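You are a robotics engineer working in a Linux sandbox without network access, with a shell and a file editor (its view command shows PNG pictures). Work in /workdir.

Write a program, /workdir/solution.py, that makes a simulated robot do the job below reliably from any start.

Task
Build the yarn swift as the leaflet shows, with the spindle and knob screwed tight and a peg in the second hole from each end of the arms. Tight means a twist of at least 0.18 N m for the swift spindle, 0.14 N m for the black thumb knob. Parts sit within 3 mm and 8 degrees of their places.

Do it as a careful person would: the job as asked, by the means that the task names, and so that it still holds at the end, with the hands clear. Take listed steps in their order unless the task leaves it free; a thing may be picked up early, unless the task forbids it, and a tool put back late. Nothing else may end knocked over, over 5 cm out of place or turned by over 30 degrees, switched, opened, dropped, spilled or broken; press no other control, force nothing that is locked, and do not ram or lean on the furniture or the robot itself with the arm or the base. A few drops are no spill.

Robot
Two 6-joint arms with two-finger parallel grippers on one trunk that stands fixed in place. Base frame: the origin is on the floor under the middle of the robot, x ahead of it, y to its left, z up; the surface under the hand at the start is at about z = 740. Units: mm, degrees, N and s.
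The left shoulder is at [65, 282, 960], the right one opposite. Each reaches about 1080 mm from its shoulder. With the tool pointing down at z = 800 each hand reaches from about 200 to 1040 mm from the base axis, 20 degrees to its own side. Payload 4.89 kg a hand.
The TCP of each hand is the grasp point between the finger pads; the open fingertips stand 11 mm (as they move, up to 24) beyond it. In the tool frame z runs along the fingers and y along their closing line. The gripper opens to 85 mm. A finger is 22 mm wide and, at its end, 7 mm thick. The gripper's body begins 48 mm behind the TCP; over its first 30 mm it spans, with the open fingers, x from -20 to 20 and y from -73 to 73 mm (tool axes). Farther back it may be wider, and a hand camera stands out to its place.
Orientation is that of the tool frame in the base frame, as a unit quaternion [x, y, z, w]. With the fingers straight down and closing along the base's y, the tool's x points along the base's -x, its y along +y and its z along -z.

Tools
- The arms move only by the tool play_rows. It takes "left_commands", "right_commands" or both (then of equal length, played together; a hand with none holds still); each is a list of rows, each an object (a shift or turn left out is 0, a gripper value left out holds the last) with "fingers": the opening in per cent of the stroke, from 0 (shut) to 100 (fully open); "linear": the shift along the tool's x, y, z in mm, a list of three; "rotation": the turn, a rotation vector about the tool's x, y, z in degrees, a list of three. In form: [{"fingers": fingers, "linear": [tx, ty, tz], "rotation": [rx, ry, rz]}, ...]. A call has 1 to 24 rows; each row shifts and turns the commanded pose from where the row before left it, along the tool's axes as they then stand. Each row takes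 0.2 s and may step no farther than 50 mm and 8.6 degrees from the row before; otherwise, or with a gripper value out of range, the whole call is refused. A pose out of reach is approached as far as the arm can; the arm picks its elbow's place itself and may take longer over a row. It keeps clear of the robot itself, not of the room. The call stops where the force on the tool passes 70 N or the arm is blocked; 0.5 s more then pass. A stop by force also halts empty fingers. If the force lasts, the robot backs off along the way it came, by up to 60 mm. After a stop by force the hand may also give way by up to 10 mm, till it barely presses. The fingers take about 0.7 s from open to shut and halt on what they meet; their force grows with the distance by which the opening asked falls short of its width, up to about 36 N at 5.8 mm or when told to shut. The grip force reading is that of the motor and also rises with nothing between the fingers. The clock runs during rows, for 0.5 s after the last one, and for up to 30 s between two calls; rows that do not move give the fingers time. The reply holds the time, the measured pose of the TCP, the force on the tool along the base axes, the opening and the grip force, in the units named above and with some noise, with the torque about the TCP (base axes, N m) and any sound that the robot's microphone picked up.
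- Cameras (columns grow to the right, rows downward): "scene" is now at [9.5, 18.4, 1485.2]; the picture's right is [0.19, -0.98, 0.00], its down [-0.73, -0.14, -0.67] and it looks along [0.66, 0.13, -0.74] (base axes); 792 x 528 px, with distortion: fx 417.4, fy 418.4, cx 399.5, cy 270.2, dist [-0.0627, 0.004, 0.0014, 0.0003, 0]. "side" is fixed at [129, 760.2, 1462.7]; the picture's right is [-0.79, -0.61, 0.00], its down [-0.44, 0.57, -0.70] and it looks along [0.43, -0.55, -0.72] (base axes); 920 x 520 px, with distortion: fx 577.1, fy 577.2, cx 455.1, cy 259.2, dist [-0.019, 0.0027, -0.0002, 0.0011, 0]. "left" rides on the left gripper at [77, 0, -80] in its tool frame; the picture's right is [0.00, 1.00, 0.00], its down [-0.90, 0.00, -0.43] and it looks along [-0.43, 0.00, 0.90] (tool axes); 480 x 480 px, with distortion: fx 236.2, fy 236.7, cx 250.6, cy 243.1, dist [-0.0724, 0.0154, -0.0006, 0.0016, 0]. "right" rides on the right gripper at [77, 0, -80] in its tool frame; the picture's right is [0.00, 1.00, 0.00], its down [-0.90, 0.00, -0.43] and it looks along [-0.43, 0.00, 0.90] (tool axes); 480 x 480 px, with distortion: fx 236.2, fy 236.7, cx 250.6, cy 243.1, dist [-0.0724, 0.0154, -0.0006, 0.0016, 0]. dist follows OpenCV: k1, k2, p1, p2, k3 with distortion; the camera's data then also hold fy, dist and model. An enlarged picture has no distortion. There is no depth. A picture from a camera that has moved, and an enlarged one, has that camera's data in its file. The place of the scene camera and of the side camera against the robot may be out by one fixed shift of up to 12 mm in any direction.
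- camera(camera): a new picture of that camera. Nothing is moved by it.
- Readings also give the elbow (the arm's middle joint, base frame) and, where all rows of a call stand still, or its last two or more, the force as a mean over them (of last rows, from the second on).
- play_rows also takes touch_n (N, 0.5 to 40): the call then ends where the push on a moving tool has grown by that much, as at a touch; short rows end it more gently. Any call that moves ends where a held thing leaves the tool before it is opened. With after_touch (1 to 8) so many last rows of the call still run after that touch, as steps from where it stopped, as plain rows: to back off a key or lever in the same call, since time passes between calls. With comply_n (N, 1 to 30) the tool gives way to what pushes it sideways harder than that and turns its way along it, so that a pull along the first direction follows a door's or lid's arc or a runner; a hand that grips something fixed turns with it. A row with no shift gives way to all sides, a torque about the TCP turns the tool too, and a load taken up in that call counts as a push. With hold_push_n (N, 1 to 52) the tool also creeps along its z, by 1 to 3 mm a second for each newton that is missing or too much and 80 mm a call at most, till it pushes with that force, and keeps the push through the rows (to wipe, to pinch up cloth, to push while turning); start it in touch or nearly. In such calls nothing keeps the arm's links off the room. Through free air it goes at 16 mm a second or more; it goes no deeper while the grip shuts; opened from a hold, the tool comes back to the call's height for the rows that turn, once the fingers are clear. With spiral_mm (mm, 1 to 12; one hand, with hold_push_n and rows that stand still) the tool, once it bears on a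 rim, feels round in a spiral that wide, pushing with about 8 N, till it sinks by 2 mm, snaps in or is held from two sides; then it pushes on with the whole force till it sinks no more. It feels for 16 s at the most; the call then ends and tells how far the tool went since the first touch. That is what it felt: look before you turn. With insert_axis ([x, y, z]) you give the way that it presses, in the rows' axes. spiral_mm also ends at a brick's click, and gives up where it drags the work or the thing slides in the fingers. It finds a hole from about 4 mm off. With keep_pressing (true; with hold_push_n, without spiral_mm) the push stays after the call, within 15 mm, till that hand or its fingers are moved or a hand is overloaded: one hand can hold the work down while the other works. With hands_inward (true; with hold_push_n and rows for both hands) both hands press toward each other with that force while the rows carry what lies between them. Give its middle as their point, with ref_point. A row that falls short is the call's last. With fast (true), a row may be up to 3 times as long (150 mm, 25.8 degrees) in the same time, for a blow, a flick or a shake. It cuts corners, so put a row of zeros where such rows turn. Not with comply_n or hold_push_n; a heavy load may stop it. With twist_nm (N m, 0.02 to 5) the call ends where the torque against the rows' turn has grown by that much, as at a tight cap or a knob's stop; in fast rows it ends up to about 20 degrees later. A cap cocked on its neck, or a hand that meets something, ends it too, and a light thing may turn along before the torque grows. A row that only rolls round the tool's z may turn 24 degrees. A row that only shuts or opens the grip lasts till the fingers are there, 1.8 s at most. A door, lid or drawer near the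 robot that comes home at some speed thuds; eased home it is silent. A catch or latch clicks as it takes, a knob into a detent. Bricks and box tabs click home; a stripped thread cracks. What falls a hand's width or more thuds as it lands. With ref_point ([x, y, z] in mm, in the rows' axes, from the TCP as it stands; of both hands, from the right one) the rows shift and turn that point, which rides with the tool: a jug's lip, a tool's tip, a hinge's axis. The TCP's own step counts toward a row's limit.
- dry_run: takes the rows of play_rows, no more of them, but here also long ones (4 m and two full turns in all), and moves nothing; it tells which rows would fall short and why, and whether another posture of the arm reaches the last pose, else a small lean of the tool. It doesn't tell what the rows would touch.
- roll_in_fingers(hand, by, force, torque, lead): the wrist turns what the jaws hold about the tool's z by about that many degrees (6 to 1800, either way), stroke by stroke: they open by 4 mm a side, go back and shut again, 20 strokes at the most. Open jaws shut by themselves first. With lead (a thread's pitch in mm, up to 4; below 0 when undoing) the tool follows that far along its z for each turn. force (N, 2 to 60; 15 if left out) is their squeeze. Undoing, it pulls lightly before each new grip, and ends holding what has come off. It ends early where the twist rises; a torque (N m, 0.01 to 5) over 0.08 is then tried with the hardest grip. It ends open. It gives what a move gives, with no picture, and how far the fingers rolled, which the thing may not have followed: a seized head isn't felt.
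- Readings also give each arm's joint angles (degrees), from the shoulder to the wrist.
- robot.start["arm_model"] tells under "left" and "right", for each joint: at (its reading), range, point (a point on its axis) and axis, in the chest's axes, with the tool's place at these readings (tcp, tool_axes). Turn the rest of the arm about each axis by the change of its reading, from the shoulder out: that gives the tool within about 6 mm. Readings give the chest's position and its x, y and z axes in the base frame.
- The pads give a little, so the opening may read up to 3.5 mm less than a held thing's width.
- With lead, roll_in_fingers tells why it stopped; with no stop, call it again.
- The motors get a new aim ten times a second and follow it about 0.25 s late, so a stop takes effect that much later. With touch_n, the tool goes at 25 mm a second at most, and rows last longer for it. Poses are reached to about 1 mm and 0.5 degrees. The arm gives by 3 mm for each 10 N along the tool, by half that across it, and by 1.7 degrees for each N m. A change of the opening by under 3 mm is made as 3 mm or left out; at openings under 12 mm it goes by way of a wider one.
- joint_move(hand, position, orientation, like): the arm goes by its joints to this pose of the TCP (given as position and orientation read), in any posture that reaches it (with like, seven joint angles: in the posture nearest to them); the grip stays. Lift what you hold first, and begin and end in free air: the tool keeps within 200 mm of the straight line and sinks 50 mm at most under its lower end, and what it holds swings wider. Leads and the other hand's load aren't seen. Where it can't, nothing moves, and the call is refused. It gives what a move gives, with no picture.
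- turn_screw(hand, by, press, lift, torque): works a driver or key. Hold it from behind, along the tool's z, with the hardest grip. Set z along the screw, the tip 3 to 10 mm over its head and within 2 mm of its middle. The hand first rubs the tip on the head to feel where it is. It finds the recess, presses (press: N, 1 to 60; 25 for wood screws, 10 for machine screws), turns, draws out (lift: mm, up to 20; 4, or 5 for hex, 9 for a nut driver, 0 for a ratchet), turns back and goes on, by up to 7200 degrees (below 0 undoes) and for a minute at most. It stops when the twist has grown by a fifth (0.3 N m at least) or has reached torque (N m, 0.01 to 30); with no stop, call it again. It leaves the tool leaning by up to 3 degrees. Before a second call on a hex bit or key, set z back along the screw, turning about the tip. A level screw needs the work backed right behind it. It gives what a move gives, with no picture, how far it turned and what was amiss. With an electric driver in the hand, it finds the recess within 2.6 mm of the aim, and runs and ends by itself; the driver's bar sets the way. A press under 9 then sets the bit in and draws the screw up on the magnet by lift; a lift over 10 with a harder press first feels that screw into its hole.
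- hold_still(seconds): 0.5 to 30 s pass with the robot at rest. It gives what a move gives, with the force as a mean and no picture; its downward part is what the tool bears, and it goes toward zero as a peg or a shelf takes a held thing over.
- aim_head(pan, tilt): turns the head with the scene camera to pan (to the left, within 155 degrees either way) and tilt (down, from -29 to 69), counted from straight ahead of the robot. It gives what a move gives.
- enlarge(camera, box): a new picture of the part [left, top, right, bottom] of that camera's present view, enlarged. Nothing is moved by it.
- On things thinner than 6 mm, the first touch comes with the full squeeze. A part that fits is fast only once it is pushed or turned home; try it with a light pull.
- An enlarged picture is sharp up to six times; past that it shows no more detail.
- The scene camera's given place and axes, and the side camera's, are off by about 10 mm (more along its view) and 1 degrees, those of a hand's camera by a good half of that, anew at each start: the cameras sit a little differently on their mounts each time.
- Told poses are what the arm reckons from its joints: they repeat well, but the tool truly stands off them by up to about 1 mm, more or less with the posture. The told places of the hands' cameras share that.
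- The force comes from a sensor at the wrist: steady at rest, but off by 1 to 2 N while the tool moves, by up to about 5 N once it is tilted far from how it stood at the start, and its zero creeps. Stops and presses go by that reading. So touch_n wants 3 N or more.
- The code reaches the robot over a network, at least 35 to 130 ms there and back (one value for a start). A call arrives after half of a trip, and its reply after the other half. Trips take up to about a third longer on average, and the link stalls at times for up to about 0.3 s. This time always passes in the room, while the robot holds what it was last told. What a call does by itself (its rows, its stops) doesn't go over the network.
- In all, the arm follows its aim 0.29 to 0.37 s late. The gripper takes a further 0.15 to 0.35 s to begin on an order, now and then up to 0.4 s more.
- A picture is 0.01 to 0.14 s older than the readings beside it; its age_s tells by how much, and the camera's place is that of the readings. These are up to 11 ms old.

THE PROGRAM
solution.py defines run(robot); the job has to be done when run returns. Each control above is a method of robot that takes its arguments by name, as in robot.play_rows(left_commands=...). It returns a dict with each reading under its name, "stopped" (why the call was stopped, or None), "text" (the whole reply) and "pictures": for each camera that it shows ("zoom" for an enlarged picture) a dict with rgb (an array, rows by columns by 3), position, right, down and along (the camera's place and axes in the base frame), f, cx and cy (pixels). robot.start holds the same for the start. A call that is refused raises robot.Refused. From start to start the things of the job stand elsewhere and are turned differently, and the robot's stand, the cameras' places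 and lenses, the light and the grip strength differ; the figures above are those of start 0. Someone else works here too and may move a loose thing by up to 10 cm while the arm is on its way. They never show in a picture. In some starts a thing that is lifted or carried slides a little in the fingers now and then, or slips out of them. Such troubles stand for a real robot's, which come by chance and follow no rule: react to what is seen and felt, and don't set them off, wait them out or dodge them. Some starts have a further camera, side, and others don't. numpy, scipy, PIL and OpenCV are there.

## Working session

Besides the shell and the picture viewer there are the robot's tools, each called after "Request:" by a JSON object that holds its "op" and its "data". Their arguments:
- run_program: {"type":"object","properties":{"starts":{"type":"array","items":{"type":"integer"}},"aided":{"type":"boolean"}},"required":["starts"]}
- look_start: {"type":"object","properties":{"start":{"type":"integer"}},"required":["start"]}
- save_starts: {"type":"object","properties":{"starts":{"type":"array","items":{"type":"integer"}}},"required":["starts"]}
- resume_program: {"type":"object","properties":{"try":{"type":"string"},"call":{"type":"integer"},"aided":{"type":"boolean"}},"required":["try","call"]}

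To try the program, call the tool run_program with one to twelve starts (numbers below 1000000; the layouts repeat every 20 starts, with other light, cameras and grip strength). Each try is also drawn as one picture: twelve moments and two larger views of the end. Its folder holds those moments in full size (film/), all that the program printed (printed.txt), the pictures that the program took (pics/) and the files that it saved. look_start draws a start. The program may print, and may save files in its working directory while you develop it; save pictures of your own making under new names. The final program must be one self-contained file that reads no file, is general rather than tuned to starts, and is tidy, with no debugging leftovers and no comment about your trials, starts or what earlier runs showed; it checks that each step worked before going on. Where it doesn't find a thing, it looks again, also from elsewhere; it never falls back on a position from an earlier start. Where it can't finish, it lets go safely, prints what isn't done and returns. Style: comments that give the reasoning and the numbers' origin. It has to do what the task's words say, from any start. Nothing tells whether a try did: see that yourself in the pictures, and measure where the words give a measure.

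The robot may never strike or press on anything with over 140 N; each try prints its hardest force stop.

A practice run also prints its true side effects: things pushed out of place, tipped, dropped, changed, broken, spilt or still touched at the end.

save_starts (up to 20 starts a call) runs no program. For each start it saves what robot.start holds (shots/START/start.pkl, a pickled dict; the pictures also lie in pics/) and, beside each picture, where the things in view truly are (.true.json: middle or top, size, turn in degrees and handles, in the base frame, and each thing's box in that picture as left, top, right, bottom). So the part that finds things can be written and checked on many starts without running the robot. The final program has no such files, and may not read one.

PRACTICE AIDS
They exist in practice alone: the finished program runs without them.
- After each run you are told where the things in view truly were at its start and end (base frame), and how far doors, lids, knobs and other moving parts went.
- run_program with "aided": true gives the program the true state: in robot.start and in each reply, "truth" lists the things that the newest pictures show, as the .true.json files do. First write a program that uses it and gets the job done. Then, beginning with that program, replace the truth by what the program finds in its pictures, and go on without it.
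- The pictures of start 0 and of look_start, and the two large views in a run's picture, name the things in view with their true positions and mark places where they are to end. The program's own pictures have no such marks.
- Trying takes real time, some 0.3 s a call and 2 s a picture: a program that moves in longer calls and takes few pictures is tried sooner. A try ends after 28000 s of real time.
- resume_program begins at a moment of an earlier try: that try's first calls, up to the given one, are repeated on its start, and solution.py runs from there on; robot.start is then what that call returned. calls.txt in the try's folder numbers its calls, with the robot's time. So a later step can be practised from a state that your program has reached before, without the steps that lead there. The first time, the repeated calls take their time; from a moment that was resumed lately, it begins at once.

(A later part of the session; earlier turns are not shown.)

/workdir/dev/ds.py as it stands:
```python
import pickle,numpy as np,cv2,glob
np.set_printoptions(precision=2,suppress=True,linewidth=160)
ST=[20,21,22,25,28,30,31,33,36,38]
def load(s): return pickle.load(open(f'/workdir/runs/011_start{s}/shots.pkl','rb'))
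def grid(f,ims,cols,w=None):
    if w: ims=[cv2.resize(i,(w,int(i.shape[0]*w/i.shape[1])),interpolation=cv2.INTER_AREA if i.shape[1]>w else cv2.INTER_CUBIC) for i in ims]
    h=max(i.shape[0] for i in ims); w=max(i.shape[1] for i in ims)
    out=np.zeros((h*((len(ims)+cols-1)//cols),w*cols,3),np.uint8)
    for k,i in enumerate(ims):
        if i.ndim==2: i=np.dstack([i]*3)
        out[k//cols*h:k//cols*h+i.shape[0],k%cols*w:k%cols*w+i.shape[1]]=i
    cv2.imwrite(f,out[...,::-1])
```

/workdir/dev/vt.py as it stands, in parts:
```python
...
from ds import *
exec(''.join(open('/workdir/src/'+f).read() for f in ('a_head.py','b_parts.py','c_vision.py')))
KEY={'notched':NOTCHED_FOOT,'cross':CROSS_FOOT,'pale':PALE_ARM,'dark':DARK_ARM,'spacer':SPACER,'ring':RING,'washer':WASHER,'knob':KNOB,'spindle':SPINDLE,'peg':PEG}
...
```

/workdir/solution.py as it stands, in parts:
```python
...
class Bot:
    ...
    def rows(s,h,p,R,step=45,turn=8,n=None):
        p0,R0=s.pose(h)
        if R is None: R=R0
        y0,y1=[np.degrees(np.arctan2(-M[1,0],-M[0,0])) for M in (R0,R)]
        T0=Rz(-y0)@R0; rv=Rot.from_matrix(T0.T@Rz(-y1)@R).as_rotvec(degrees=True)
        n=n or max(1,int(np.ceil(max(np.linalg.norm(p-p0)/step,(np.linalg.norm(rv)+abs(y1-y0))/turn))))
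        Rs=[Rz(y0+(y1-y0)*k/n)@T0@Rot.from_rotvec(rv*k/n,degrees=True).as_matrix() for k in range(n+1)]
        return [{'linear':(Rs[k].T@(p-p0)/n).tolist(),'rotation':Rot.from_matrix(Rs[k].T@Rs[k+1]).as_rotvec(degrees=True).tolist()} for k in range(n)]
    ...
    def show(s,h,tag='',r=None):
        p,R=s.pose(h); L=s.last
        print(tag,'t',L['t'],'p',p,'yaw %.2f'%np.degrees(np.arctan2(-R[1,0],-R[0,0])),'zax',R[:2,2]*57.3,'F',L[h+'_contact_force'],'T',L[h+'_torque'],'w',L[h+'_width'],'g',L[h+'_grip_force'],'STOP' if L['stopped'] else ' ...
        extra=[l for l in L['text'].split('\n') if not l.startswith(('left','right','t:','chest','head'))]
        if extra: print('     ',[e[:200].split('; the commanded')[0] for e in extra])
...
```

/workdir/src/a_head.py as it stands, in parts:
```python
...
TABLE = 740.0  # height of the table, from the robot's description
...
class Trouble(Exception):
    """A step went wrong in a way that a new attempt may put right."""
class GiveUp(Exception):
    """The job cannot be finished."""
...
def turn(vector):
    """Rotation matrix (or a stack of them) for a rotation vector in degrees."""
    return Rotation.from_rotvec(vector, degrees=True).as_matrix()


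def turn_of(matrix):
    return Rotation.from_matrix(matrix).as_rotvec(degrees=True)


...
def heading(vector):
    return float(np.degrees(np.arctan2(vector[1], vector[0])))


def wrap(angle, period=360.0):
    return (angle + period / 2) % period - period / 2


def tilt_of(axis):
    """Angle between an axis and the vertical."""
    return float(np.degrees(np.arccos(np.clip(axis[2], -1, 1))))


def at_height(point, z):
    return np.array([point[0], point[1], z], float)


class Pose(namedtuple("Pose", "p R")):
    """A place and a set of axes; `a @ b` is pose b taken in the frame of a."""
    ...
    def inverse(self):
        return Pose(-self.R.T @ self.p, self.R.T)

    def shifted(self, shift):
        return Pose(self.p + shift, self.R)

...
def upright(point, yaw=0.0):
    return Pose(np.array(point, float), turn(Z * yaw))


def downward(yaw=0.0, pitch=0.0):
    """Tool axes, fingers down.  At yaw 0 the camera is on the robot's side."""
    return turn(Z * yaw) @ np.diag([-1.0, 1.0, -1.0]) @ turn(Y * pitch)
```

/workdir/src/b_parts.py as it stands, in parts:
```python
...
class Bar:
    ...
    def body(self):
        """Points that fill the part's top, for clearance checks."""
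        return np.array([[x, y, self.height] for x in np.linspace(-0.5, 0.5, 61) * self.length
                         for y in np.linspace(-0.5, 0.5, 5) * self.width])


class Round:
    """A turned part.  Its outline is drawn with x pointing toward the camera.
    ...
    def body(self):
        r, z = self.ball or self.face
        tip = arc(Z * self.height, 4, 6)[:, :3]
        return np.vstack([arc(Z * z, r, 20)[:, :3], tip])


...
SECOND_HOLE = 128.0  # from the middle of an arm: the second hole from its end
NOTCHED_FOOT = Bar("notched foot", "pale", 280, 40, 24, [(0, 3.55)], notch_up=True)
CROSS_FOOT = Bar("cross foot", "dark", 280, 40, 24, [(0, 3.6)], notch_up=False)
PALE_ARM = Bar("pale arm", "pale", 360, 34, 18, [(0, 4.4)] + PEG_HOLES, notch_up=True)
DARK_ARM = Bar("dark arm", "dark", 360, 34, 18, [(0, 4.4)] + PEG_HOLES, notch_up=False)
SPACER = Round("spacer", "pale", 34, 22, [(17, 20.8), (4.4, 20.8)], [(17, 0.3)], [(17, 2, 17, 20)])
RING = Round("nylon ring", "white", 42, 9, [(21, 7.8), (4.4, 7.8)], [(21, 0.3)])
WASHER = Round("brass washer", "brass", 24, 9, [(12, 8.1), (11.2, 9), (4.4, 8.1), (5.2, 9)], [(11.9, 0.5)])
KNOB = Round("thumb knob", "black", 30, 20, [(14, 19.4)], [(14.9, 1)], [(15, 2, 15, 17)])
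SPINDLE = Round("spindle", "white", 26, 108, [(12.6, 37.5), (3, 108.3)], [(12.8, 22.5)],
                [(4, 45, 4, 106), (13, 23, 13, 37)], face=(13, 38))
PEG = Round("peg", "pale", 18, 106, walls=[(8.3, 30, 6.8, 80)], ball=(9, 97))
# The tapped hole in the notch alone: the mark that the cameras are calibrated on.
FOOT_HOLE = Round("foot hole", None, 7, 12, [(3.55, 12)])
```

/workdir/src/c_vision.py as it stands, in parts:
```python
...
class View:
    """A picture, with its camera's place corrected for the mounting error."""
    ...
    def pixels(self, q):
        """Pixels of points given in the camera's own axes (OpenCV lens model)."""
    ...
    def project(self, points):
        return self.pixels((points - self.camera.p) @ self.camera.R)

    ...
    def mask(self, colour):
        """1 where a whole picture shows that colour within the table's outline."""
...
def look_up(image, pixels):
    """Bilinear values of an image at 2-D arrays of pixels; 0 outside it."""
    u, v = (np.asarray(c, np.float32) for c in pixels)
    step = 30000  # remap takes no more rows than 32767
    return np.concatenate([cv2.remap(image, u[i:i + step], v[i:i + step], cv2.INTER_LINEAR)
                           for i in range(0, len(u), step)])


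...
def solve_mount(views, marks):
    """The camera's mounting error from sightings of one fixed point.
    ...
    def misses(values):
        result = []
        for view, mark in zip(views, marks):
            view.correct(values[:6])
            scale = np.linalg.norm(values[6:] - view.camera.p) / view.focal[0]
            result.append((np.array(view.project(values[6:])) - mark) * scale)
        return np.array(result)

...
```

View /tmp/a.png

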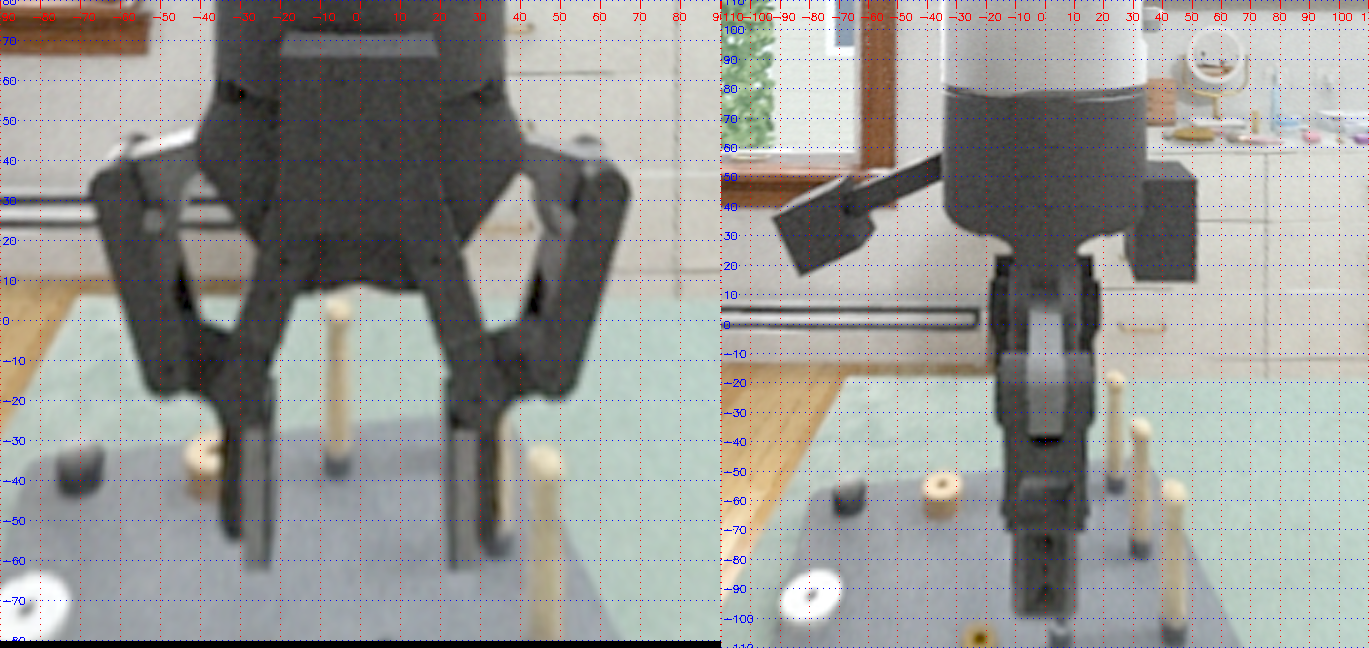

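```bash
cd /workdir
cd src; python3 - <<'E'
f='b_parts.py'; s=open(f).read()
s=s.replace('''PEG = Round("peg", "pale", 18, 106, walls=[(8.3, 30, 6.8, 80)], ball=(9, 97))
''','''PEG = Round("peg", "pale", 18, 106, walls=[(8, 26, 8, 42), (8, 42, 6.8, 80)], ball=(9, 97))
# In the fingers a peg's middle is hidden, but its shoulder and tenon show.
HELD_PEG = Round("peg", "pale", 18, 106, skirts=[(8, 17.3), (4.5, 2.4)],
                 walls=[(8, 19, 8, 42), (4.5, 3, 4.5, 9)], ball=(9, 97))
''')
open(f,'w').write(s)
E
cat > d_hand.py <<'E'

# --------------------------------------------------------------------- hands

STROKE = 85.0  # full opening of the fingers


def reach(opening):
    """How far the fingertips stand beyond the TCP; they swing on 57 mm links."""
    return 24.1 - 57.15 + np.sqrt(57.15 ** 2 - (opening / 2 - 6) ** 2)


def hand_boxes(opening):
    """The gripper as boxes (x from, x to, |y| up to, z up to) in the tool frame."""
    half, tip = opening / 2, reach(opening)
    return [(-11, 11, half + 7, tip),        # pads, and what they close on
            (-11, 11, half + 13, tip - 7),   # their carriers
            (-15, 15, half + 34, tip - 42),  # knuckles
            (-20, 20, 73, -45),              # body
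            (-54, 98, 22, -76),              # cable block and camera
            (-36, 36, 40, -95)]              # flange


def clearance(tool, boxes, points):
    """Least distance of any point from the boxes; below 0 where they overlap."""
    x, y, z = tool.inverse().points(points).T
    return min(np.max([x0 - x, x - x1, np.abs(y) - y1, z - z1], axis=0).min() for x0, x1, y1, z1 in boxes)


def yaw_of(tool):
    return heading(-tool.R[:, 0])


def backed(tool, distance):
    return tool.shifted(-tool.R[:, 2] * distance)


def between(start, end, step, swing=8.0):
    """Poses along the straight way from start to end.

    The yaw runs through 0 and never through 180, where the wrist's last joint
    has its limit.  8 degrees a row stays under the 8.6 that a row may turn.
    """
    yaws = yaw_of(start), yaw_of(end)
    leans = [turn(-Z * yaw) @ pose.R for yaw, pose in zip(yaws, (start, end))]
    change = turn_of(leans[0].T @ leans[1])
    count = int(np.ceil(max(np.linalg.norm(end.p - start.p) / step,
                            (np.linalg.norm(change) + abs(yaws[1] - yaws[0])) / swing, 1)))
    return [Pose(start.p + (end.p - start.p) * k,
                 turn(Z * (yaws[0] + (yaws[1] - yaws[0]) * k)) @ leans[0] @ turn(change * k))
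            for k in np.linspace(0, 1, count + 1)]


def rows_along(poses):
    steps = [a.inverse() @ b for a, b in zip(poses, poses[1:])]
    return [{"linear": step.p.tolist(), "rotation": turn_of(step.R).tolist()} for step in steps]


class Hand:
    """One arm with its gripper and camera."""

    def __init__(self, robot, side):
        self.robot, self.side = robot, side
        self.outward = 1 if side == "left" else -1
        self.mount = np.zeros(6)
        self.part = self.held = None  # what it holds, and that part's pose in the tool frame
        self.read(robot.hold_still(seconds=0.5))
        self.lens = self.view()
        self.eye = self.pose.inverse() @ self.lens.told

    def read(self, reply):
        self.pose = Pose(np.array(reply[self.side + "_position"], float),
                         Rotation.from_quat(reply[self.side + "_orientation"]).as_matrix())
        self.width = float(reply[self.side + "_width"])
        self.force = np.array(reply[self.side + "_contact_force"], float)
        self.torque = np.array(reply[self.side + "_torque"], float)

    def play(self, rows, **options):
        """Plays rows; tells whether the touch or twist that was asked for ended them."""
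        for k in range(0, len(rows), 24):
            reply = self.robot.play_rows(**{self.side + "_commands": rows[k:k + 24]}, **options)
            self.read(reply)
            why = reply["stopped"]
            if self.part and (self.width < 3 or why and "left the tool" in why):
                name, self.part = self.part.name, None
                raise Trouble(f"the {name} slipped out of the fingers")
            if why and ("touch_n" in options or "twist_nm" in options):
                return True
            if why:
                raise Trouble(f"the {self.side} arm {why}")
        return False

    def go(self, target, step=None, **options):
        step = step or (30.0 if self.part else 45.0)
        return self.play(rows_along(between(self.pose, target, step)), **options)

    def settle(self, target):
        """Goes to a pose, and corrects for the millimetre that a move lands off."""
        for _ in range(3):
            self.go(target, 10.0)
            if np.linalg.norm(self.pose.p - target.p) < 0.6:
                return
        if np.linalg.norm(self.pose.p - target.p) > 2.5:
            raise Trouble(f"the {self.side} arm cannot reach its pose")

    def swing(self, centre, angle, sink=0.0, **options):
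        """Turns about the vertical through `centre`, sinking meanwhile."""
        shares = np.linspace(0, 1, int(np.ceil(abs(angle) / 8)) + 1)
        local = self.pose.shifted(-centre)
        poses = [upright(centre - Z * sink * k, angle * k) @ local for k in shares]
        return rows_along(poses)

    def roll(self, yaw):
        """Rows that roll a downward tool to that yaw; such rows may turn 24 degrees."""
        angle = yaw_of(self.pose) - yaw
        count = int(np.ceil(abs(angle) / 23)) or 1
        return [{"rotation": [0, 0, angle / count]}] * count

    def open(self, opening=STROKE):
        self.part = None
        self.play([{"fingers": min(100.0, 100 * opening / STROKE)}])

    def shut(self):
        self.play([{"fingers": 0}])

    def view(self, at=None, size=None):
        """A whole picture, or an enlarged one about `size` mm wide round a point."""
        if at is None:
            return View(self.robot.camera(camera=self.side)["pictures"][self.side], self.mount)
        q = (self.pose @ self.eye @ Pose(self.mount[:3], turn(self.mount[3:]))).inverse().points(at)
        side = self.lens.rgb.shape[0]
        # Past six times, an enlargement shows nothing more.
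        half = np.clip(self.lens.focal[0] * size / max(q[2], 1.0), side / 6, side - 2) / 2
        u, v = np.clip(self.lens.pixels(q), half, side - half)
        box = [int(u - half), int(v - half), int(u + half), int(v + half)]
        return View(self.robot.enlarge(camera=self.side, box=box)["pictures"]["zoom"], self.mount)

    def view_of(self, part, pose):
        """A picture that suits the part: whole for a bar, enlarged otherwise."""
        if not part.round:
            return self.view()
        return self.view(pose.points(Z * part.height * 0.6), 60 + 0.5 * part.length)

    def boxes(self):
        """The gripper's boxes, and one round what it holds."""
        boxes = hand_boxes(self.width)
        if self.part:
            top = self.part.body()
            x, y, z = self.held.points(np.vstack([top, top * [1, 1, 0]])).T
            boxes.append((x.min(), x.max(), np.abs(y).max(), z.max()))
        return boxes

E
cat > e_bench.py <<'E'

# ------------------------------------------------------- finding and picking

BARS = (NOTCHED_FOOT, CROSS_FOOT, PALE_ARM, DARK_ARM)
SMALL = (SPINDLE, PEG, SPACER, RING, WASHER, KNOB)
BOARD = 6.0    # thickness of the parts boards
SOCKET = 7.0   # height at which spindle and pegs stand in their sockets
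GOOD = 0.33    # least quality of a true fit; clutter reaches about 0.25

# Width at the place gripped, and heights of the fingertips above the part's
# underside, the best first.  Flat parts are taken nearly to the ground, since
# they may slide; spindle and pegs so that their tops stay clear of the palm.
GRIPS = {NOTCHED_FOOT: (40, (4, 11)), CROSS_FOOT: (40, (4, 11)),
         PALE_ARM: (34, (2.5, 7, 10)), DARK_ARM: (34, (2.5, 7, 10)),
         SPACER: (34, (6,)), RING: (42, (1.5,)), WASHER: (24, (1.5,)), KNOB: (30, (4,)),
         SPINDLE: (8, (50,)), PEG: (15.5, (46,))}
# A bar is held just beside its notch (half a notch 20.5, half a finger 11 and
# 4.5 to spare), which leaves its middle hole in plain view of the camera.
BESIDE_NOTCH = 36.0


class Bench:
    """Knows where the things on the table are, and fetches them."""

    def __init__(self, robot):
        self.robot = robot
        self.left, self.right = Hand(robot, "left"), Hand(robot, "right")
        self.loose = {part: [] for part in BARS + SMALL}  # last seen poses
        self.built = {}    # parts in the swift
        self.pegs = {}     # pegs in the swift, by hole
        self.sockets = []  # places of the black sockets, which resemble the knob

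    def hand_for(self, part):
        return self.right if part.round else self.left

    # ---- moving about

    def obstacles(self, but=None):
        things = [(part, pose) for part, poses in self.loose.items() for pose in poses]
        things += list(self.built.items()) + [(PEG, pose) for pose in self.pegs.values()]
        points = [pose.points(part.body()) for part, pose in things
                  if not (but and part is but[0] and np.linalg.norm(pose.p - but[1].p) < 25)]
        return np.vstack(points + [[[0.0, 0.0, 0.0]]])

    def travel(self, hand, target):
        """Up, across and down, no higher than it takes to clear all by 12 mm."""
        points, boxes = self.obstacles(), hand.boxes()
        z = max(hand.pose.p[2], target.p[2])
        for _ in range(30):
            start, end = (Pose(at_height(pose.p, z), pose.R) for pose in (hand.pose, target))
            if all(clearance(pose, boxes, points) > 12 for pose in between(start, end, 15.0)):
                break
            z += 10
        direct = between(hand.pose, target, 15.0)
        if not all(clearance(pose, boxes, points) > 12 for pose in direct):
            if z > hand.pose.p[2] + 1:
                hand.go(start)
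            if z > target.p[2] + 1:
                hand.go(end)
        hand.go(target)

    def hover(self, hand, target):
        """Travels to a pose for looking, raised as far as needed to be clear."""
        points, boxes = self.obstacles(), hand.boxes()
        while clearance(target, boxes, points) < 14:
            target = target.shifted(Z * 5)
        self.travel(hand, target)

    def park(self, hand):
        """Out to its own side, above everything, and out of the other's way."""
        self.travel(hand, Pose(np.array([450.0, hand.outward * 480, TABLE + 270]), downward()))

    # ---- finding

    def survey(self, hand, place):
        """Looks down from `place` and notes the loose parts that this hand deals with."""
        hand.open()
        self.hover(hand, Pose(np.array(place, float), downward()))
        view, seen = hand.view(), {}
        for part in SMALL if hand is self.right else BARS:
            if part in self.built:
                continue
            tall = part.height > 50
            found = spot(part, view, TABLE + (SOCKET if tall else BOARD / 2), 8 if part in (PEG, KNOB) else 4)
            # True parts reach a merit of 0.3 to 0.8.
            poses = [pose for merit, pose in found if merit > 0.27 and not self.mistaken(part, pose)]
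            if poses:
                self.loose[part] = poses[:4 - len(self.pegs) if part is PEG else 1]
            if tall:
                self.sockets += [pose.p for pose in self.loose[part]]
            seen[part] = poses
        return view, seen

    def mistaken(self, part, pose):
        """Whether a sighting is really a socket or a part of the swift."""
        if part is KNOB and any(np.linalg.norm((pose.p - p)[:2]) < 25 for p in self.sockets):
            return True
        return any(other.colour == part.colour and other.round <= part.round
                   and np.linalg.norm((known.points(other.body()) - pose.p)[:, :2], axis=1).min() < 12
                   for other, known in self.built.items())

    def lookouts(self, hand):
        """Places to look from: over the parts last seen, then all over the table.

        The camera sees from 20 degrees behind the vertical to 37 ahead, so the
        hand stands short of the farthest part.
        """
        parts = SMALL if hand is self.right else BARS
        known = np.array([pose.p for part in parts for pose in self.loose[part]])
        if len(known):
            far, middle = known[:, 0].max(), (known.min(0) + known.max(0)) / 2
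            if hand is self.right:
                yield min(far - 105, middle[0] + 40), middle[1], TABLE + 330
            else:
                yield middle[0], middle[1], TABLE + 400
        for x, y, z in ((600, 250, 440), (520, 450, 340), (720, 400, 340), (720, 100, 340),
                        (520, 100, 340), (600, -100, 400)):
            yield x, hand.outward * y, TABLE + z

    def stereo(self, hand, part, guess):
        """Two pictures from either side of a part, 130 mm apart."""
        yaw = 0.0 if part.round else wrap(guess.yaw, 180)
        top = guess.points(Z * part.height)
        sides = [top + turn(Z * yaw) @ [30, side, 70 if part.height > 50 else 120] for side in (65, -65)]
        views = []
        for place in sorted(sides, key=lambda p: np.linalg.norm(p - hand.pose.p)):
            self.hover(hand, Pose(place, downward(yaw)))
            views.append(hand.view_of(part, guess))
        return views

    def inspect(self, hand, part, guess):
        """The pose of a loose part from close by, or None if it is not there."""
        views = self.stereo(hand, part, guess)
        guess = upright(guess.p, guess.yaw)
        if part.height > 50:
            pose, quality = fit(part, views, guess, (10, 10, 3, 0, 0, 0))
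        else:  # it may lean over a board's edge: a disc by up to 25 degrees
            spread = (12, 12, 8, 30, 30, 0) if part.round else (10, 10, 9, 15, 5, 4)
            pose, quality = fit(part, views, guess, spread, effort=5000)
        if quality < GOOD:
            return None
        # The way it must be resting tells its height better than the pictures do.
        tilt, height = tilt_of(pose.R[:, 2]), pose.p[2] - TABLE
        if part.height > 50:
            return upright(at_height(pose.p, TABLE + SOCKET))
        if tilt < (8 if part.round else 2) and height < BOARD + 3:
            top = pose.points(Z * part.height)
            return upright(at_height(top, TABLE + (BOARD if height > BOARD / 2 else 0)), pose.yaw)
        return pose

    def find(self, part):
        hand = self.hand_for(part)
        for place in self.lookouts(hand):
            for guess in self.survey(hand, place)[1][part][:3]:
                pose = self.inspect(hand, part, guess)
                if pose:
                    others = [p for p in self.loose[part] if part is PEG and np.linalg.norm(p.p - pose.p) > 25]
                    self.loose[part] = [pose] + others
                    return pose
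        raise GiveUp(f"the {part.name} is nowhere to be seen")

    def calibrate(self, hand, foot):
        """Finds the camera's mounting error from six views of the foot's hole.

        Turning the hand separates a shift of the camera from the hole's place;
        pitching it and changing the distance separate a turn from a shift.
        """
        hole = foot.points(Z * FOOT_HOLE.height)
        hand.open()
        self.hover(hand, Pose(hole + [50, 0, 230], downward()))
        foot, quality = fit(NOTCHED_FOOT, [hand.view()], foot, (30, 30, 0, 0, 0, 6), effort=6000)
        if quality < GOOD:
            raise Trouble("the notched foot is not where it was")
        hole, views, marks = foot.points(Z * FOOT_HOLE.height), [], []
        for yaw, pitch, offset in ((0, 0, (50, 0, 230)), (0, 20, (100, 70, 150)), (0, -20, (-40, -70, 150)),
                                   (-50, 0, (40, 0, 140)), (55, 0, (10, 0, 140)), (110, 0, (60, 0, 140))):
            yaw *= -hand.outward
            self.hover(hand, Pose(hole + turn(Z * yaw) @ offset, downward(yaw, pitch)))
            view = hand.view(hole, 90)
            mark, _ = fit(FOOT_HOLE, [view], upright(hole - Z * FOOT_HOLE.height), (24, 24, 0, 0, 0, 0), effort=5000)
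            along = Pose(mark.points(Z * FOOT_HOLE.height), view.camera.R)
            mark, quality = fit(FOOT_HOLE, [view], mark, (2, 2, 12, 0, 0, 0), along, effort=300)
            if quality < 0.55:
                raise Trouble("the foot's hole was not seen")
            views.append(view)
            marks.append(np.array(view.project(mark.points(Z * FOOT_HOLE.height))))
            hand.mount, hole, misses = solve_mount(views, marks)
        # A foot that lay still leaves 0.1 to 0.6 mm.
        if misses.max() > 1.2:
            hand.mount = np.zeros(6)
            raise Trouble("the foot moved while the camera was calibrated")
        return upright(at_height(hole, TABLE), foot.yaw)

    # ---- picking

    def grasps(self, part, pose):
        """Ways to take a part, as (cost, tool pose in the part's frame, opening)."""
        width, levels = GRIPS[part]
        if part.round:
            ways = [(abs(pitch) / 6, Z * 0, yaw, pitch) for yaw in range(-180, 180, 10) for pitch in (0, 10, -10, 20, -20)]
            margins = (8, 5) if part.height < 50 else (9,)
        else:
            ways = [(0.0, turn(Z * yaw) @ X * BESIDE_NOTCH, yaw, 0) for yaw in (0, 180)]
            margins = (6, 4, 2.5)
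        for cost, place, yaw, pitch in ways:
            for level in levels:
                # Pitched fingers dip one corner, so they are held that much higher.
                tips = Pose(place + Z * (level + 11 * np.sin(np.radians(abs(pitch)))), downward(yaw, pitch))
                grasp = backed(tips, reach(width))
                tool = pose @ grasp
                corners = (pose @ tips).points([[x, y * (width / 2 + 12), 0] for x in (-11, 11) for y in (-1, 1)])
                if abs(yaw_of(tool)) > 125 or corners[:, 2].min() < TABLE + 0.7:
                    continue
                for margin in margins:
                    yield (cost + abs(yaw_of(tool)) / 60 + (level - levels[0]) / 3 + (margins[0] - margin) / 3,
                           grasp, width + 2 * margin)

    def plan_grasp(self, part, pose):
        """The plainest grasp with room round the hand; 8 mm is room enough."""
        points = self.obstacles(but=(part, pose))
        points = points[(np.linalg.norm(points - pose.p, axis=1) < 220) | (points[:, 2] == 0)]
        enough = 8.0 if part.round else 3.0
        options = [(min(clearance(pose @ grasp, hand_boxes(opening), points), enough) * 1.5 - cost, grasp, opening)
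                   for cost, grasp, opening in self.grasps(part, pose)]
        if not options:
            raise Trouble(f"the {part.name} lies so that it cannot be taken")
        return max(options, key=lambda option: option[0])[1:]

    def pick(self, part, pose):
        hand = self.hand_for(part)
        grasp, opening = self.plan_grasp(part, pose)
        # The hand first stops with its fingertips 14 mm over the part ...
        approach = part.height + 14 - grasp.points(Z * reach(opening))[2]
        hand.open(opening)
        self.travel(hand, backed(pose @ grasp, approach))
        # ... and looks once more, in case the part has been moved meanwhile.
        spread = (5, 5, 0, 0, 0, 0 if part.round else 2)
        pose, quality = fit(part, [hand.view_of(part, pose)], pose, spread, effort=800)
        if quality < GOOD:
            raise Trouble(f"the {part.name} is no longer where it was seen")
        tool = pose @ grasp
        hand.settle(backed(tool, approach))
        if hand.go(backed(tool, 6), 5.0, touch_n=6) or hand.go(tool, 1.5, touch_n=6):
            if np.linalg.norm(hand.pose.p - tool.p) > 4:
                hand.go(backed(tool, approach))
                raise Trouble(f"the fingers met something beside the {part.name}")
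        hand.shut()
        if abs(hand.width - GRIPS[part][0]) > 3:
            hand.open(opening)
            hand.go(backed(tool, approach))
            raise Trouble(f"the fingers missed the {part.name}")
        hand.part, hand.held = part, hand.pose.inverse() @ pose
        self.loose[part] = [p for p in self.loose[part] if np.linalg.norm(p.p - pose.p) > 25]
        hand.go(hand.pose.shifted(Z * 40), 10.0)
        return pose

    def measure_grip(self, hand):
        """Measures how the part sits in the fingers; it can slide and pivot on the pads."""
        part = hand.part
        guess = hand.pose @ hand.held
        if part is PEG:
            model, view = HELD_PEG, hand.view(guess.points(Z * 62), 115)
        else:
            model, view = part, hand.view_of(part, guess)
        pads = backed(hand.pose, 8 - reach(hand.width))
        spread = (2.5 if part.height > 50 else 5, 2, 7, 2, 9, 0 if part.round else 1.5)
        pose, quality = fit(model, [view], guess, spread, pads, effort=5000)
        if quality < 0.25:
            raise Trouble(f"the {part.name} does not sit in the fingers as it should")
        hand.held = hand.pose.inverse() @ pose

E
cat > f_job.py <<'E'

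# ------------------------------------------------------------------ building

# Heights of the parts' undersides in the finished swift, above the table: the
# sums of the parts' heights, the half-laps sharing one level.
SEATS = {NOTCHED_FOOT: 0, CROSS_FOOT: 0, SPINDLE: 2, SPACER: 40, RING: 62,
         PALE_ARM: 71, DARK_ARM: 71, WASHER: 89, KNOB: 99, PEG: 73}
ROD_TOP = 110.0

# Both threads (M6 and M8) take six turns.  The twist aimed at is well over
# twice the task's figure, since the wrist's reading also holds friction and
# 0.1 N m of noise.  The base holds 0.034 N m on the table for each newton of
# weight and press, which sets the press.
Thread = namedtuple("Thread", "pitch needed aim press")
THREADS = {SPINDLE: Thread(1.0, 0.18, 0.45, 15.0), KNOB: Thread(1.25, 0.14, 0.33, 8.0)}
TURNS = 6
STROKE_YAWS = 145.0, -120.0  # keeps the last joint inside its range of 175 either way


class Builder(Bench):
    """Puts the swift together."""

    # ---- the place to build on

    def choose_site(self):
        """The place on the bare table with the most room for the cross of arms."""
        foot = self.loose[NOTCHED_FOOT][0]
        self.park(self.right)
        view, _ = self.survey(self.left, (min(foot.p[0], 650) - 20, foot.p[1], TABLE + 400))
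        cell = 4.0
        x, y = np.meshgrid(np.arange(250, 1050, cell), np.arange(-450, 650, cell), indexing="ij")
        ground = np.dstack([x, y, np.full_like(x, TABLE)])
        free = look_up(view.mask("table"), view.project(ground)) > 0.5
        # The foot's own place counts as free, with the strip that its height hides.
        u, v, _ = np.moveaxis(np.abs(foot.inverse().points(ground)), 2, 0)
        free |= (u < NOTCHED_FOOT.length / 2 + 18) & (v < NOTCHED_FOOT.width / 2 + 16)
        free = cv2.morphologyEx(free.astype(np.uint8), cv2.MORPH_CLOSE, np.ones((3, 3)))
        free[[0, -1]] = free[:, [0, -1]] = 0
        room = cv2.distanceTransform(free, cv2.DIST_L2, 5) * cell
        # Lying diagonally, the cross needs the least width between the boards.
        span = int(PALE_ARM.length / 2 / np.sqrt(2) / cell)
        cross = np.eye(2 * span + 1, dtype=np.uint8)
        room = cv2.erode(room, cross | cross[::-1])
        # Beyond 60 mm of room, a place well within both arms' reach counts for more.
        merit = np.minimum(room, 60) + 0.2 * room - 0.06 * np.hypot(x - 520, y)
        best = np.unravel_index(merit.argmax(), merit.shape)
        if room[best] < 15:
            raise Trouble("there is no room on the table to build")
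        return ground[best]

    # ---- the swift so far

    def note(self, part, pose):
        """Records a part in the swift; all the others share its axis."""
        self.built[part] = pose
        for other, known in self.built.items():
            self.built[other] = Pose(at_height(pose.p, known.p[2]), known.R)

    def check(self, hand, part, views=None, spread=8.0, spin=8.0):
        """Measures a part of the swift again in its seat; tells whether it is there."""
        known = self.built[part]
        views = views or [hand.view_of(part, known)]
        pose, quality = fit(part, views, known, (spread, spread, 0, 0, 0, 0 if part.round else spin))
        if quality > GOOD:
            self.note(part, pose)
        return quality > GOOD

    def look_over(self, hand, part):
        """Looks at a part of the swift from above, and from farther if it has shifted."""
        for height, spread, spin in ((110, 8, 8), (220, 30, 45)):
            top = self.built[part].points(Z * part.height)
            self.hover(hand, Pose(top + [45, 0, height], downward()))
            if self.check(hand, part, None, spread, spin):
                return True
        return False

    def is_seated(self, hand, part):
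        """Whether two views show a part of the swift level and at its height."""
        known = self.built[part]
        lean = 0 if part.round else 5
        spread = (8, 8, 12, lean, lean, 0 if part.round else 6)
        pose, quality = fit(part, self.stereo(hand, part, known), known, spread, effort=5000)
        good = quality > GOOD and abs(pose.p[2] - known.p[2]) < 3 and tilt_of(pose.R[:, 2]) < 3.5
        if good:
            self.note(part, upright(at_height(pose.p, known.p[2]), pose.yaw))
        return good

    # ---- setting parts in

    def holding_pose(self, hand, goal, yaw=0.0):
        """The tool pose that puts the held part at `goal`, the tool's yaw near `yaw`."""
        tool = goal @ hand.held.inverse()
        spin = yaw - yaw_of(tool)
        spin = spin if hand.part.round else 180 * round(wrap(spin) / 180)
        return goal @ upright((0, 0, 0), spin) @ hand.held.inverse()

    def insert(self, part, below, goal, mouth, slack=2.5, yaw=0.0, touch=5.0):
        """Lowers the held part to goal(), which is reckoned from the part `below`.

        mouth is the height at which the two first meet.  The part counts as
        in once it is within `slack` of the goal.  The same camera measures
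        both the part and its target just before, so that its errors cancel.
        """
        hand = self.hand_for(part)
        aside = [0, 55, 0] if not part.round else [-45, 0, 0]
        # Should it meet the rim, it tries round about; the first steps lie
        # along the tool's x, in which the camera judges the part least well.
        for dx, dy, spin in ((0, 0, 0), (0, 0, 0), (2, 0, 1), (-2, 0, -1), (0, 2, 0), (0, -2, 0), (4, 0, 2), (-4, 0, -2)):
            tool = self.holding_pose(hand, goal(), yaw)
            rise = mouth - goal().p[2]
            self.hover(hand, tool.shifted(Z * (rise + 22) + tool.R @ aside * [1, 1, 0]))
            self.measure_grip(hand)
            if not self.check(hand, below):
                if not self.look_over(hand, below):
                    raise GiveUp(f"the {below.name} is no longer in its place")
                continue
            tool = self.holding_pose(hand, goal() @ upright((0, 0, 0), spin), yaw)
            tool = tool.shifted(tool.R @ [dx, dy, 0] * [1, 1, 0])
            hand.go(tool.shifted(Z * (rise + 12)))
            hand.settle(tool.shifted(Z * (rise + 5)))
            # Slowly through the mouth and onto the seat, faster in between.
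            for left, step in ((rise - 6, 1.2), (4, 4.0), (0, 1.0)):
                left = max(left, 0)
                if hand.pose.p[2] > tool.p[2] + left + 0.5:
                    if hand.go(tool.shifted(Z * left), step, touch_n=touch):
                        break
            if hand.pose.p[2] - tool.p[2] < slack:
                return
            print(f"the {part.name} stopped {hand.pose.p[2] - tool.p[2]:.0f} mm short; trying again")
            hand.go(Pose(at_height(hand.pose.p, tool.p[2] + rise + 14), hand.pose.R), 3.0)
        raise Trouble(f"the {part.name} does not go in")

    def let_go(self, hand):
        """Opens the fingers and draws them off the part."""
        part, pose = hand.part, hand.pose @ hand.held
        hand.open(max(part.width, hand.width) + 14)
        top = pose.points(Z * part.height)[2]
        hand.go(hand.pose.shifted(Z * max(20, top + 40 - hand.pose.p[2])), 20.0)

    def set_down(self, hand, goal):
        """Sets the held part on the ground at `goal`, and lets go."""
        tool = self.holding_pose(hand, goal, yaw_of(hand.pose))
        self.travel(hand, tool.shifted(Z * 30))
        if not hand.go(tool.shifted(Z * 9), 5.0, touch_n=5):
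            hand.go(tool.shifted(-Z * 4), 1.0, touch_n=4)
        self.let_go(hand)

    def attempt(self, part, work):
        """Finds and picks up a part and does `work` with it, anew after any trouble."""
        hand = self.hand_for(part)
        for _ in range(7):
            origin = None
            try:
                origin = self.pick(part, self.find(part))
                return work()
            except Trouble as trouble:
                print(f"{trouble}; starting this step again")
                self.built.pop(part, None)
                self.recover(hand, origin)
        raise GiveUp(f"the {part.name} could not be fitted")

    def recover(self, hand, origin):
        """Puts back what the hand still holds, and raises the hand."""
        try:
            if hand.part:
                part = hand.part
                hand.go(hand.pose.shifted(Z * 15), 5.0)
                self.set_down(hand, origin)
                self.loose[part].append(origin)
        except Trouble as trouble:
            print(trouble)
        hand.open(hand.width + 14)
        hand.go(Pose(at_height(hand.pose.p, max(hand.pose.p[2], TABLE + 220)), hand.pose.R), 20.0)

    # ---- screwing

    def run_down(self, hand, part, start, turns):
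        """Spins a screw down in strokes of the wrist until it seats.

        start is its pose when this begins.  The twist stop of 0.07 N m lies
        under the 0.1 at which the thin rod slips in the fingers.
        """
        pitch, (width, (level,)) = THREADS[part].pitch, GRIPS[part]
        turned = 0.0
        while turned < turns + 1.5:
            hand.open(width + 12)
            sunk = max(start.p[2] - pitch * turned, TABLE + SEATS[part])
            hand.go(Pose(at_height(start.p, sunk + level + reach(width)), downward(yaw_of(hand.pose))), 5.0)
            hand.play(hand.roll(STROKE_YAWS[0]) + [{}, {"fingers": 0}])
            if abs(hand.width - width) > 3:
                raise Trouble(f"the {part.name} is not between the fingers")
            # Half a millimetre more than the thread's lead keeps about 2 N on it.
            stopped = hand.play([{"linear": [0, 0, 0.75 * pitch + 0.5]}] + hand.roll(STROKE_YAWS[1]), twist_nm=0.07)
            turned += max(STROKE_YAWS[0] - yaw_of(hand.pose), 120) / 360
            if stopped and turned > turns - 1.5:
                break
        hand.open(width + 14)

    def tighten(self, hand, part):
        """Twists a seated screw tight while pressing the base down; returns the twist."""
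        thread, known = THREADS[part], self.built[part]
        if part is SPINDLE:
            # By its knurled collar; the hand leans so that the rod passes the palm.
            width, centre, pitch, inset = 25.2, known.points(Z * 36), -25, 6.5
        else:
            width, centre, pitch, inset = 30, known.points(Z * 10), 0, 6.0
        tool = backed(Pose(centre, downward(90, pitch)), reach(width) - inset)
        hand.open(width + 16)
        over = TABLE + ROD_TOP + 45 - tool.p[2]
        self.travel(hand, tool.shifted(Z * over))
        hand.settle(tool.shifted(Z * 20))
        if hand.go(tool, 3.0, touch_n=6):
            raise Trouble(f"the fingers cannot get round the {part.name}")
        hand.play([{}] * 3)
        force, torque = hand.force, hand.torque
        hand.shut()
        twists, total = [0.0, 0.0, 0.0], 0.0
        while np.mean(twists[-3:]) < thread.aim and total < 150 and sum(t > 1.7 * thread.needed for t in twists) < 14:
            # The arm yields 0.3 mm a newton along the tool and half that across it.
            missing = np.clip(thread.press - (hand.force - force)[2], -6, 8)
            press = {"linear": (np.array([0.15, 0.15, 0.3]) * (hand.pose.R.T @ (-Z * missing))).tolist()}
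            angle = 0 if missing > 5 and len(twists) < 6 else 3 if max(twists[-2:]) > 0.1 else 7
            hand.play([press] + (hand.swing(centre, -angle) if angle else []) + [{}] * 3)
            lever = np.cross(hand.pose.p - centre, hand.force - force) / 1000
            twists.append(float((hand.torque - torque + lever)[2]))
            total += angle
        hand.go(hand.pose.shifted(Z * 0.3))
        hand.open(width + 16)
        hand.go(hand.pose.shifted(Z * over), 20.0)
        return max(np.mean(twists[k:k + 3]) for k in range(len(twists) - 2))

    def screw_in(self, part, below, mouth):
        hand, thread = self.right, THREADS[part]
        home = TABLE + SEATS[part]
        self.insert(part, below, lambda: upright(at_height(self.built[below].p, home + TURNS * thread.pitch - 1)),
                    mouth, slack=3.0, yaw=STROKE_YAWS[0] - 25, touch=4.0)
        # The first stroke is about the screw's own axis, however it sits in the fingers.
        centre, angle = (hand.pose @ hand.held).p, STROKE_YAWS[1] - yaw_of(hand.pose)
        hand.play(hand.swing(centre, angle, sink=thread.pitch + 0.5))
        start, turns = upright(at_height(centre, home + (TURNS - 0.6) * thread.pitch)), TURNS - 0.6
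        self.note(part, upright(at_height(centre, home)))
        for _ in range(3):
            self.run_down(hand, part, start, turns)
            hand.go(Pose(at_height(hand.pose.p, TABLE + ROD_TOP + 50), hand.pose.R), 20.0)
            hand.play(hand.roll(0.0))
            if not self.look_over(hand, part):
                raise Trouble(f"the {part.name} is not on its thread")
            twist = self.tighten(hand, part)
            hand.go(Pose(hand.pose.p, downward(yaw_of(hand.pose))))
            hand.play(hand.roll(0.0))
            if twist > 1.5 * thread.needed and self.is_seated(hand, part):
                print(f"the {part.name} is tight at {twist:.2f} N m")
                return
            start, turns = self.built[part].shifted(Z * 2), 2.0
        raise Trouble(f"the {part.name} does not come tight")

    # ---- the leaflet's steps

    def lay_foot(self):
        """Step 1: the notched foot goes to a clear place, notch up."""
        self.survey(self.right, (600, -250, TABLE + 440))
        self.park(self.right)
        self.retry(lambda: self.calibrate(self.left, self.find(NOTCHED_FOOT)))
        self.find(NOTCHED_FOOT)
        site = self.retry(self.choose_site)

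        def work():
            hand = self.left
            yaw = 45.0 if yaw_of(hand.pose) > 0 else -45.0
            # Across first and round afterward, so that its ends sweep over bare table.
            lying = hand.pose @ hand.held
            self.travel(hand, hand.pose.shifted((site - lying.p) * [1, 1, 0]))
            self.measure_grip(hand)
            self.set_down(hand, upright(site, yaw))
            self.note(NOTCHED_FOOT, upright(site, yaw))
            if not self.look_over(hand, NOTCHED_FOOT):
                raise Trouble("the notched foot does not lie where it was put")
        self.attempt(NOTCHED_FOOT, work)
        self.park(self.left)
        self.note(NOTCHED_FOOT, self.retry(lambda: self.calibrate(self.right, self.built[NOTCHED_FOOT])))
        self.park(self.right)

    def retry(self, action):
        for _ in range(3):
            try:
                return action()
            except Trouble as trouble:
                print(f"{trouble}; trying again")
                last = trouble
        raise GiveUp(str(last))

    def stack(self, part, below, mouth, along=None, across=0.0):
        """Sets a part onto the swift; a bar lies along or across the bar `along`."""
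        hand, seat = self.hand_for(part), TABLE + SEATS[part]
        lap = part in (CROSS_FOOT, DARK_ARM)

        def goal():
            return upright(at_height(self.built[below].p, seat), self.built[along].yaw + across if along else 0.0)

        def work():
            # A half-lap that has begun to mesh drops home when it is let go.
            self.insert(part, below, goal, mouth, slack=part.height / 2 - 3 if lap else 3.0)
            self.let_go(hand)
            self.note(part, goal())
            if not (self.is_seated(hand, part) if lap else self.look_over(hand, part)):
                raise Trouble(f"the {part.name} is not in its seat")
        self.attempt(part, work)

    def hole(self, arm, end):
        return upright(at_height(self.built[arm].points(X * end * SECOND_HOLE), TABLE + SEATS[PEG]))

    def peg_is_in(self, arm, end):
        hand, known = self.right, self.hole(arm, end)
        self.hover(hand, Pose(known.p + [0, 0, PEG.height + 70], downward()))
        pose, quality = fit(PEG, [hand.view_of(PEG, known)], known, (4, 4, 3, 4, 4, 0), Pose(known.p, known.R))
        return quality > 0.45

    def set_peg(self, arm, end):
        def work():
            # The arms rock and spring back under a press, so the peg is not pressed.
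            self.insert(PEG, arm, lambda: self.hole(arm, end).shifted(Z * 0.5), TABLE + SEATS[WASHER], touch=3.0)
            self.let_go(self.right)
            self.pegs[arm, end] = self.hole(arm, end)
            if not self.peg_is_in(arm, end):
                del self.pegs[arm, end]
                raise Trouble("the peg does not stand in its hole")
        self.attempt(PEG, work)

    def set_pegs(self):
        """Step 10, the holes farthest from the pegs' board first, so none is passed over."""
        if not (self.look_over(self.right, DARK_ARM) and self.look_over(self.right, PALE_ARM)):
            raise GiveUp("the arms are no longer in their place")
        holes = [(arm, end) for arm in (PALE_ARM, DARK_ARM) for end in (1, -1)]
        holes.sort(key=lambda hole: -self.hole(*hole).p @ [-0.3, 1, 0])
        for _ in range(3):
            for hole in holes:
                if hole not in self.pegs:
                    self.set_peg(*hole)
            for hole in holes:
                if not self.peg_is_in(*hole):
                    del self.pegs[hole]
            if len(self.pegs) == len(holes):
                return
        raise GiveUp("not all pegs stay in their holes")

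    def steps(self):
        rod = TABLE + ROD_TOP
        feet = TABLE + NOTCHED_FOOT.height
        return [
            ("lay the notched foot", self.left, self.lay_foot),
            ("fit the cross foot", self.left, lambda: self.stack(CROSS_FOOT, NOTCHED_FOOT, feet, NOTCHED_FOOT, 90)),
            ("screw in the spindle", self.right,
             lambda: self.attempt(SPINDLE, lambda: self.screw_in(SPINDLE, CROSS_FOOT, feet))),
            ("slide on the spacer", self.right, lambda: self.stack(SPACER, SPINDLE, rod)),
            ("slide on the nylon ring", self.right, lambda: self.stack(RING, SPACER, rod)),
            ("slide on the pale arm", self.left, lambda: self.stack(PALE_ARM, RING, rod, NOTCHED_FOOT)),
            ("fit the dark arm", self.left, lambda: self.stack(DARK_ARM, PALE_ARM, rod, PALE_ARM, 90)),
            ("slide on the washer", self.right, lambda: self.stack(WASHER, DARK_ARM, rod)),
            ("screw on the knob", self.right, lambda: self.attempt(KNOB, lambda: self.screw_in(KNOB, WASHER, rod))),
            ("set the four pegs", self.right, self.set_pegs)]


def run(robot):
    builder = Builder(robot)
    steps, working = builder.steps(), None
    for number, (name, hand, step) in enumerate(steps):
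        try:
            if working not in (None, hand):
                builder.park(working)
            working = hand
            step()
            print(f"done: {name}")
        except (GiveUp, Trouble, robot.Refused) as reason:
            print(f"stopped, because {reason}")
            print("not done: " + "; ".join(later[0] for later in steps[number:]))
            break
    builder.park(working)
E
cat > z_debug.py <<'E'


# ---- practice-only instrumentation
import pickle, time, traceback, sys
np.set_printoptions(precision=1,suppress=True,linewidth=200)
LOG=open('log.txt','w'); FITS=open('fits.pkl','wb'); NOW={'t':0,'calls':0,'n':0}
def log(*a): 
    _print('%6.1f c%d'%(NOW['t'],NOW['calls']),*a,file=LOG,flush=True)
_print=print
def print(*a): _print('%.0f'%NOW['t'],*a); log('>>>',*a)
def pp(p): return '%s tilt %.1f yaw %.1f'%(p.p,tilt_of(p.R[:,2]),p.yaw)
_View=View.__init__
def _v(self,picture,mount):
    _View(self,picture,mount); self.raw={k:v for k,v in picture.items() if k!='rgb'}; self.call=NOW['calls']
View.__init__=_v
_correct=View.correct
def _c(self,mount): _correct(self,mount); self.mount=np.array(mount)
View.correct=_c
_fit=fit
def fit(part,views,guess,spread,frame=None,effort=2500):
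    pose,q=_fit(part,views,guess,spread,frame,effort); who=sys._getframe(1).f_code.co_name
    if who!='spot':
        NOW['n']+=1
        if who!='calibrate': log('  fit#%d'%NOW['n'],who,part.name,'q %.2f'%q,pp(pose),'d',pose.p-guess.p)
        name=[k for k,v in globals().items() if v is part][0]
        pickle.dump(dict(n=NOW['n'],who=who,part=name,views=[(v.raw,v.mount,v.call,cv2.imencode('.png',v.rgb.astype(np.uint8))[1]) for v in views],guess=tuple(guess),spread=spread,frame=frame and tuple(frame),pose=tuple(pose),q=q),FITS); FITS.flush()
    return pose,q
_spot=spot
def spot(part,view,base,*a,**k):
    r=_spot(part,view,base,*a,**k); log('    spot',part.name,['%.2f@%.0f,%.0f'%(m,*p.p[:2]) for m,p in r[:5] if m>0.2]); return r
def wrap_method(cls,name,after):
    f=getattr(cls,name)
    def g(self,*a,**k):
        r=f(self,*a,**k); after(self,r,*a,**k); return r
    setattr(cls,name,g)
def _play(h,r,rows,**o):
    if o or len(rows)<7 and rows[-1]=={}: log('      ',h.side[0],o,'STOP' if r else '','p',h.pose.p,'yaw %.1f'%yaw_of(h.pose),'F',h.force,'Tz %.2f w %.1f'%(h.torque[2],h.width))
wrap_method(Hand,'play',_play)
wrap_method(Hand,'shut',lambda h,r:log('  shut w',h.width,h.pose.p))
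wrap_method(Bench,'calibrate',lambda b,r,h,f:log('  mount',h.side,np.round(h.mount,2).tolist(),pp(r)))
wrap_method(Bench,'plan_grasp',lambda b,r,part,pose:log('  grasp',part.name,pp(pose),'tool yaw %.0f lean %.0f'%(yaw_of(pose@r[0]),tilt_of(-r[0].R[:,2])),'open',r[1],'clear %.1f'%clearance(pose@r[0],hand_boxes(r[1]),b.obstacles(but=(part,pose)))))
wrap_method(Bench,'measure_grip',lambda b,r,h:log('  held',h.held.p,'axis',h.held.R[:2,2]*57.3))
wrap_method(Builder,'choose_site',lambda b,r:log('  site',r))
class Counted:
    def __init__(s,r): s.r=r; s.start=r.start; s.Refused=r.Refused
    def __getattr__(s,n):
        def f(**k):
            r=getattr(s.r,n)(**k); NOW['calls']+=1; NOW['t']=r.get('t',NOW['t'])
            if r.get('stopped') and 'as was asked' not in r['stopped'] and 'torque grew' not in r['stopped']: log('  STOPPED',r['stopped'][:200])
            extra=[l for l in r['text'].split('\n') if n=='play_rows' and not l.startswith(('left','right','t:','chest','head','stopped'))]
            if extra: log('  TEXT',[e[:200] for e in extra])
            return r
        return f
_run=run
def run(robot):
    t0=time.time()
    try: _run(Counted(robot))
    except Exception: log(traceback.format_exc()); raise
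    finally: log('real',time.time()-t0)
E
cat > ../build.sh <<'E'
cd /workdir/src; cat a_head.py b_parts.py c_vision.py d_hand.py e_bench.py f_job.py > ../solution.py
[ "$1" = clean ] || cat z_debug.py >> ../solution.py
python3 -m py_compile ../solution.py && wc -l ../solution.py
E
sh ../build.sh
```

```text
1305 ../solution.py
```

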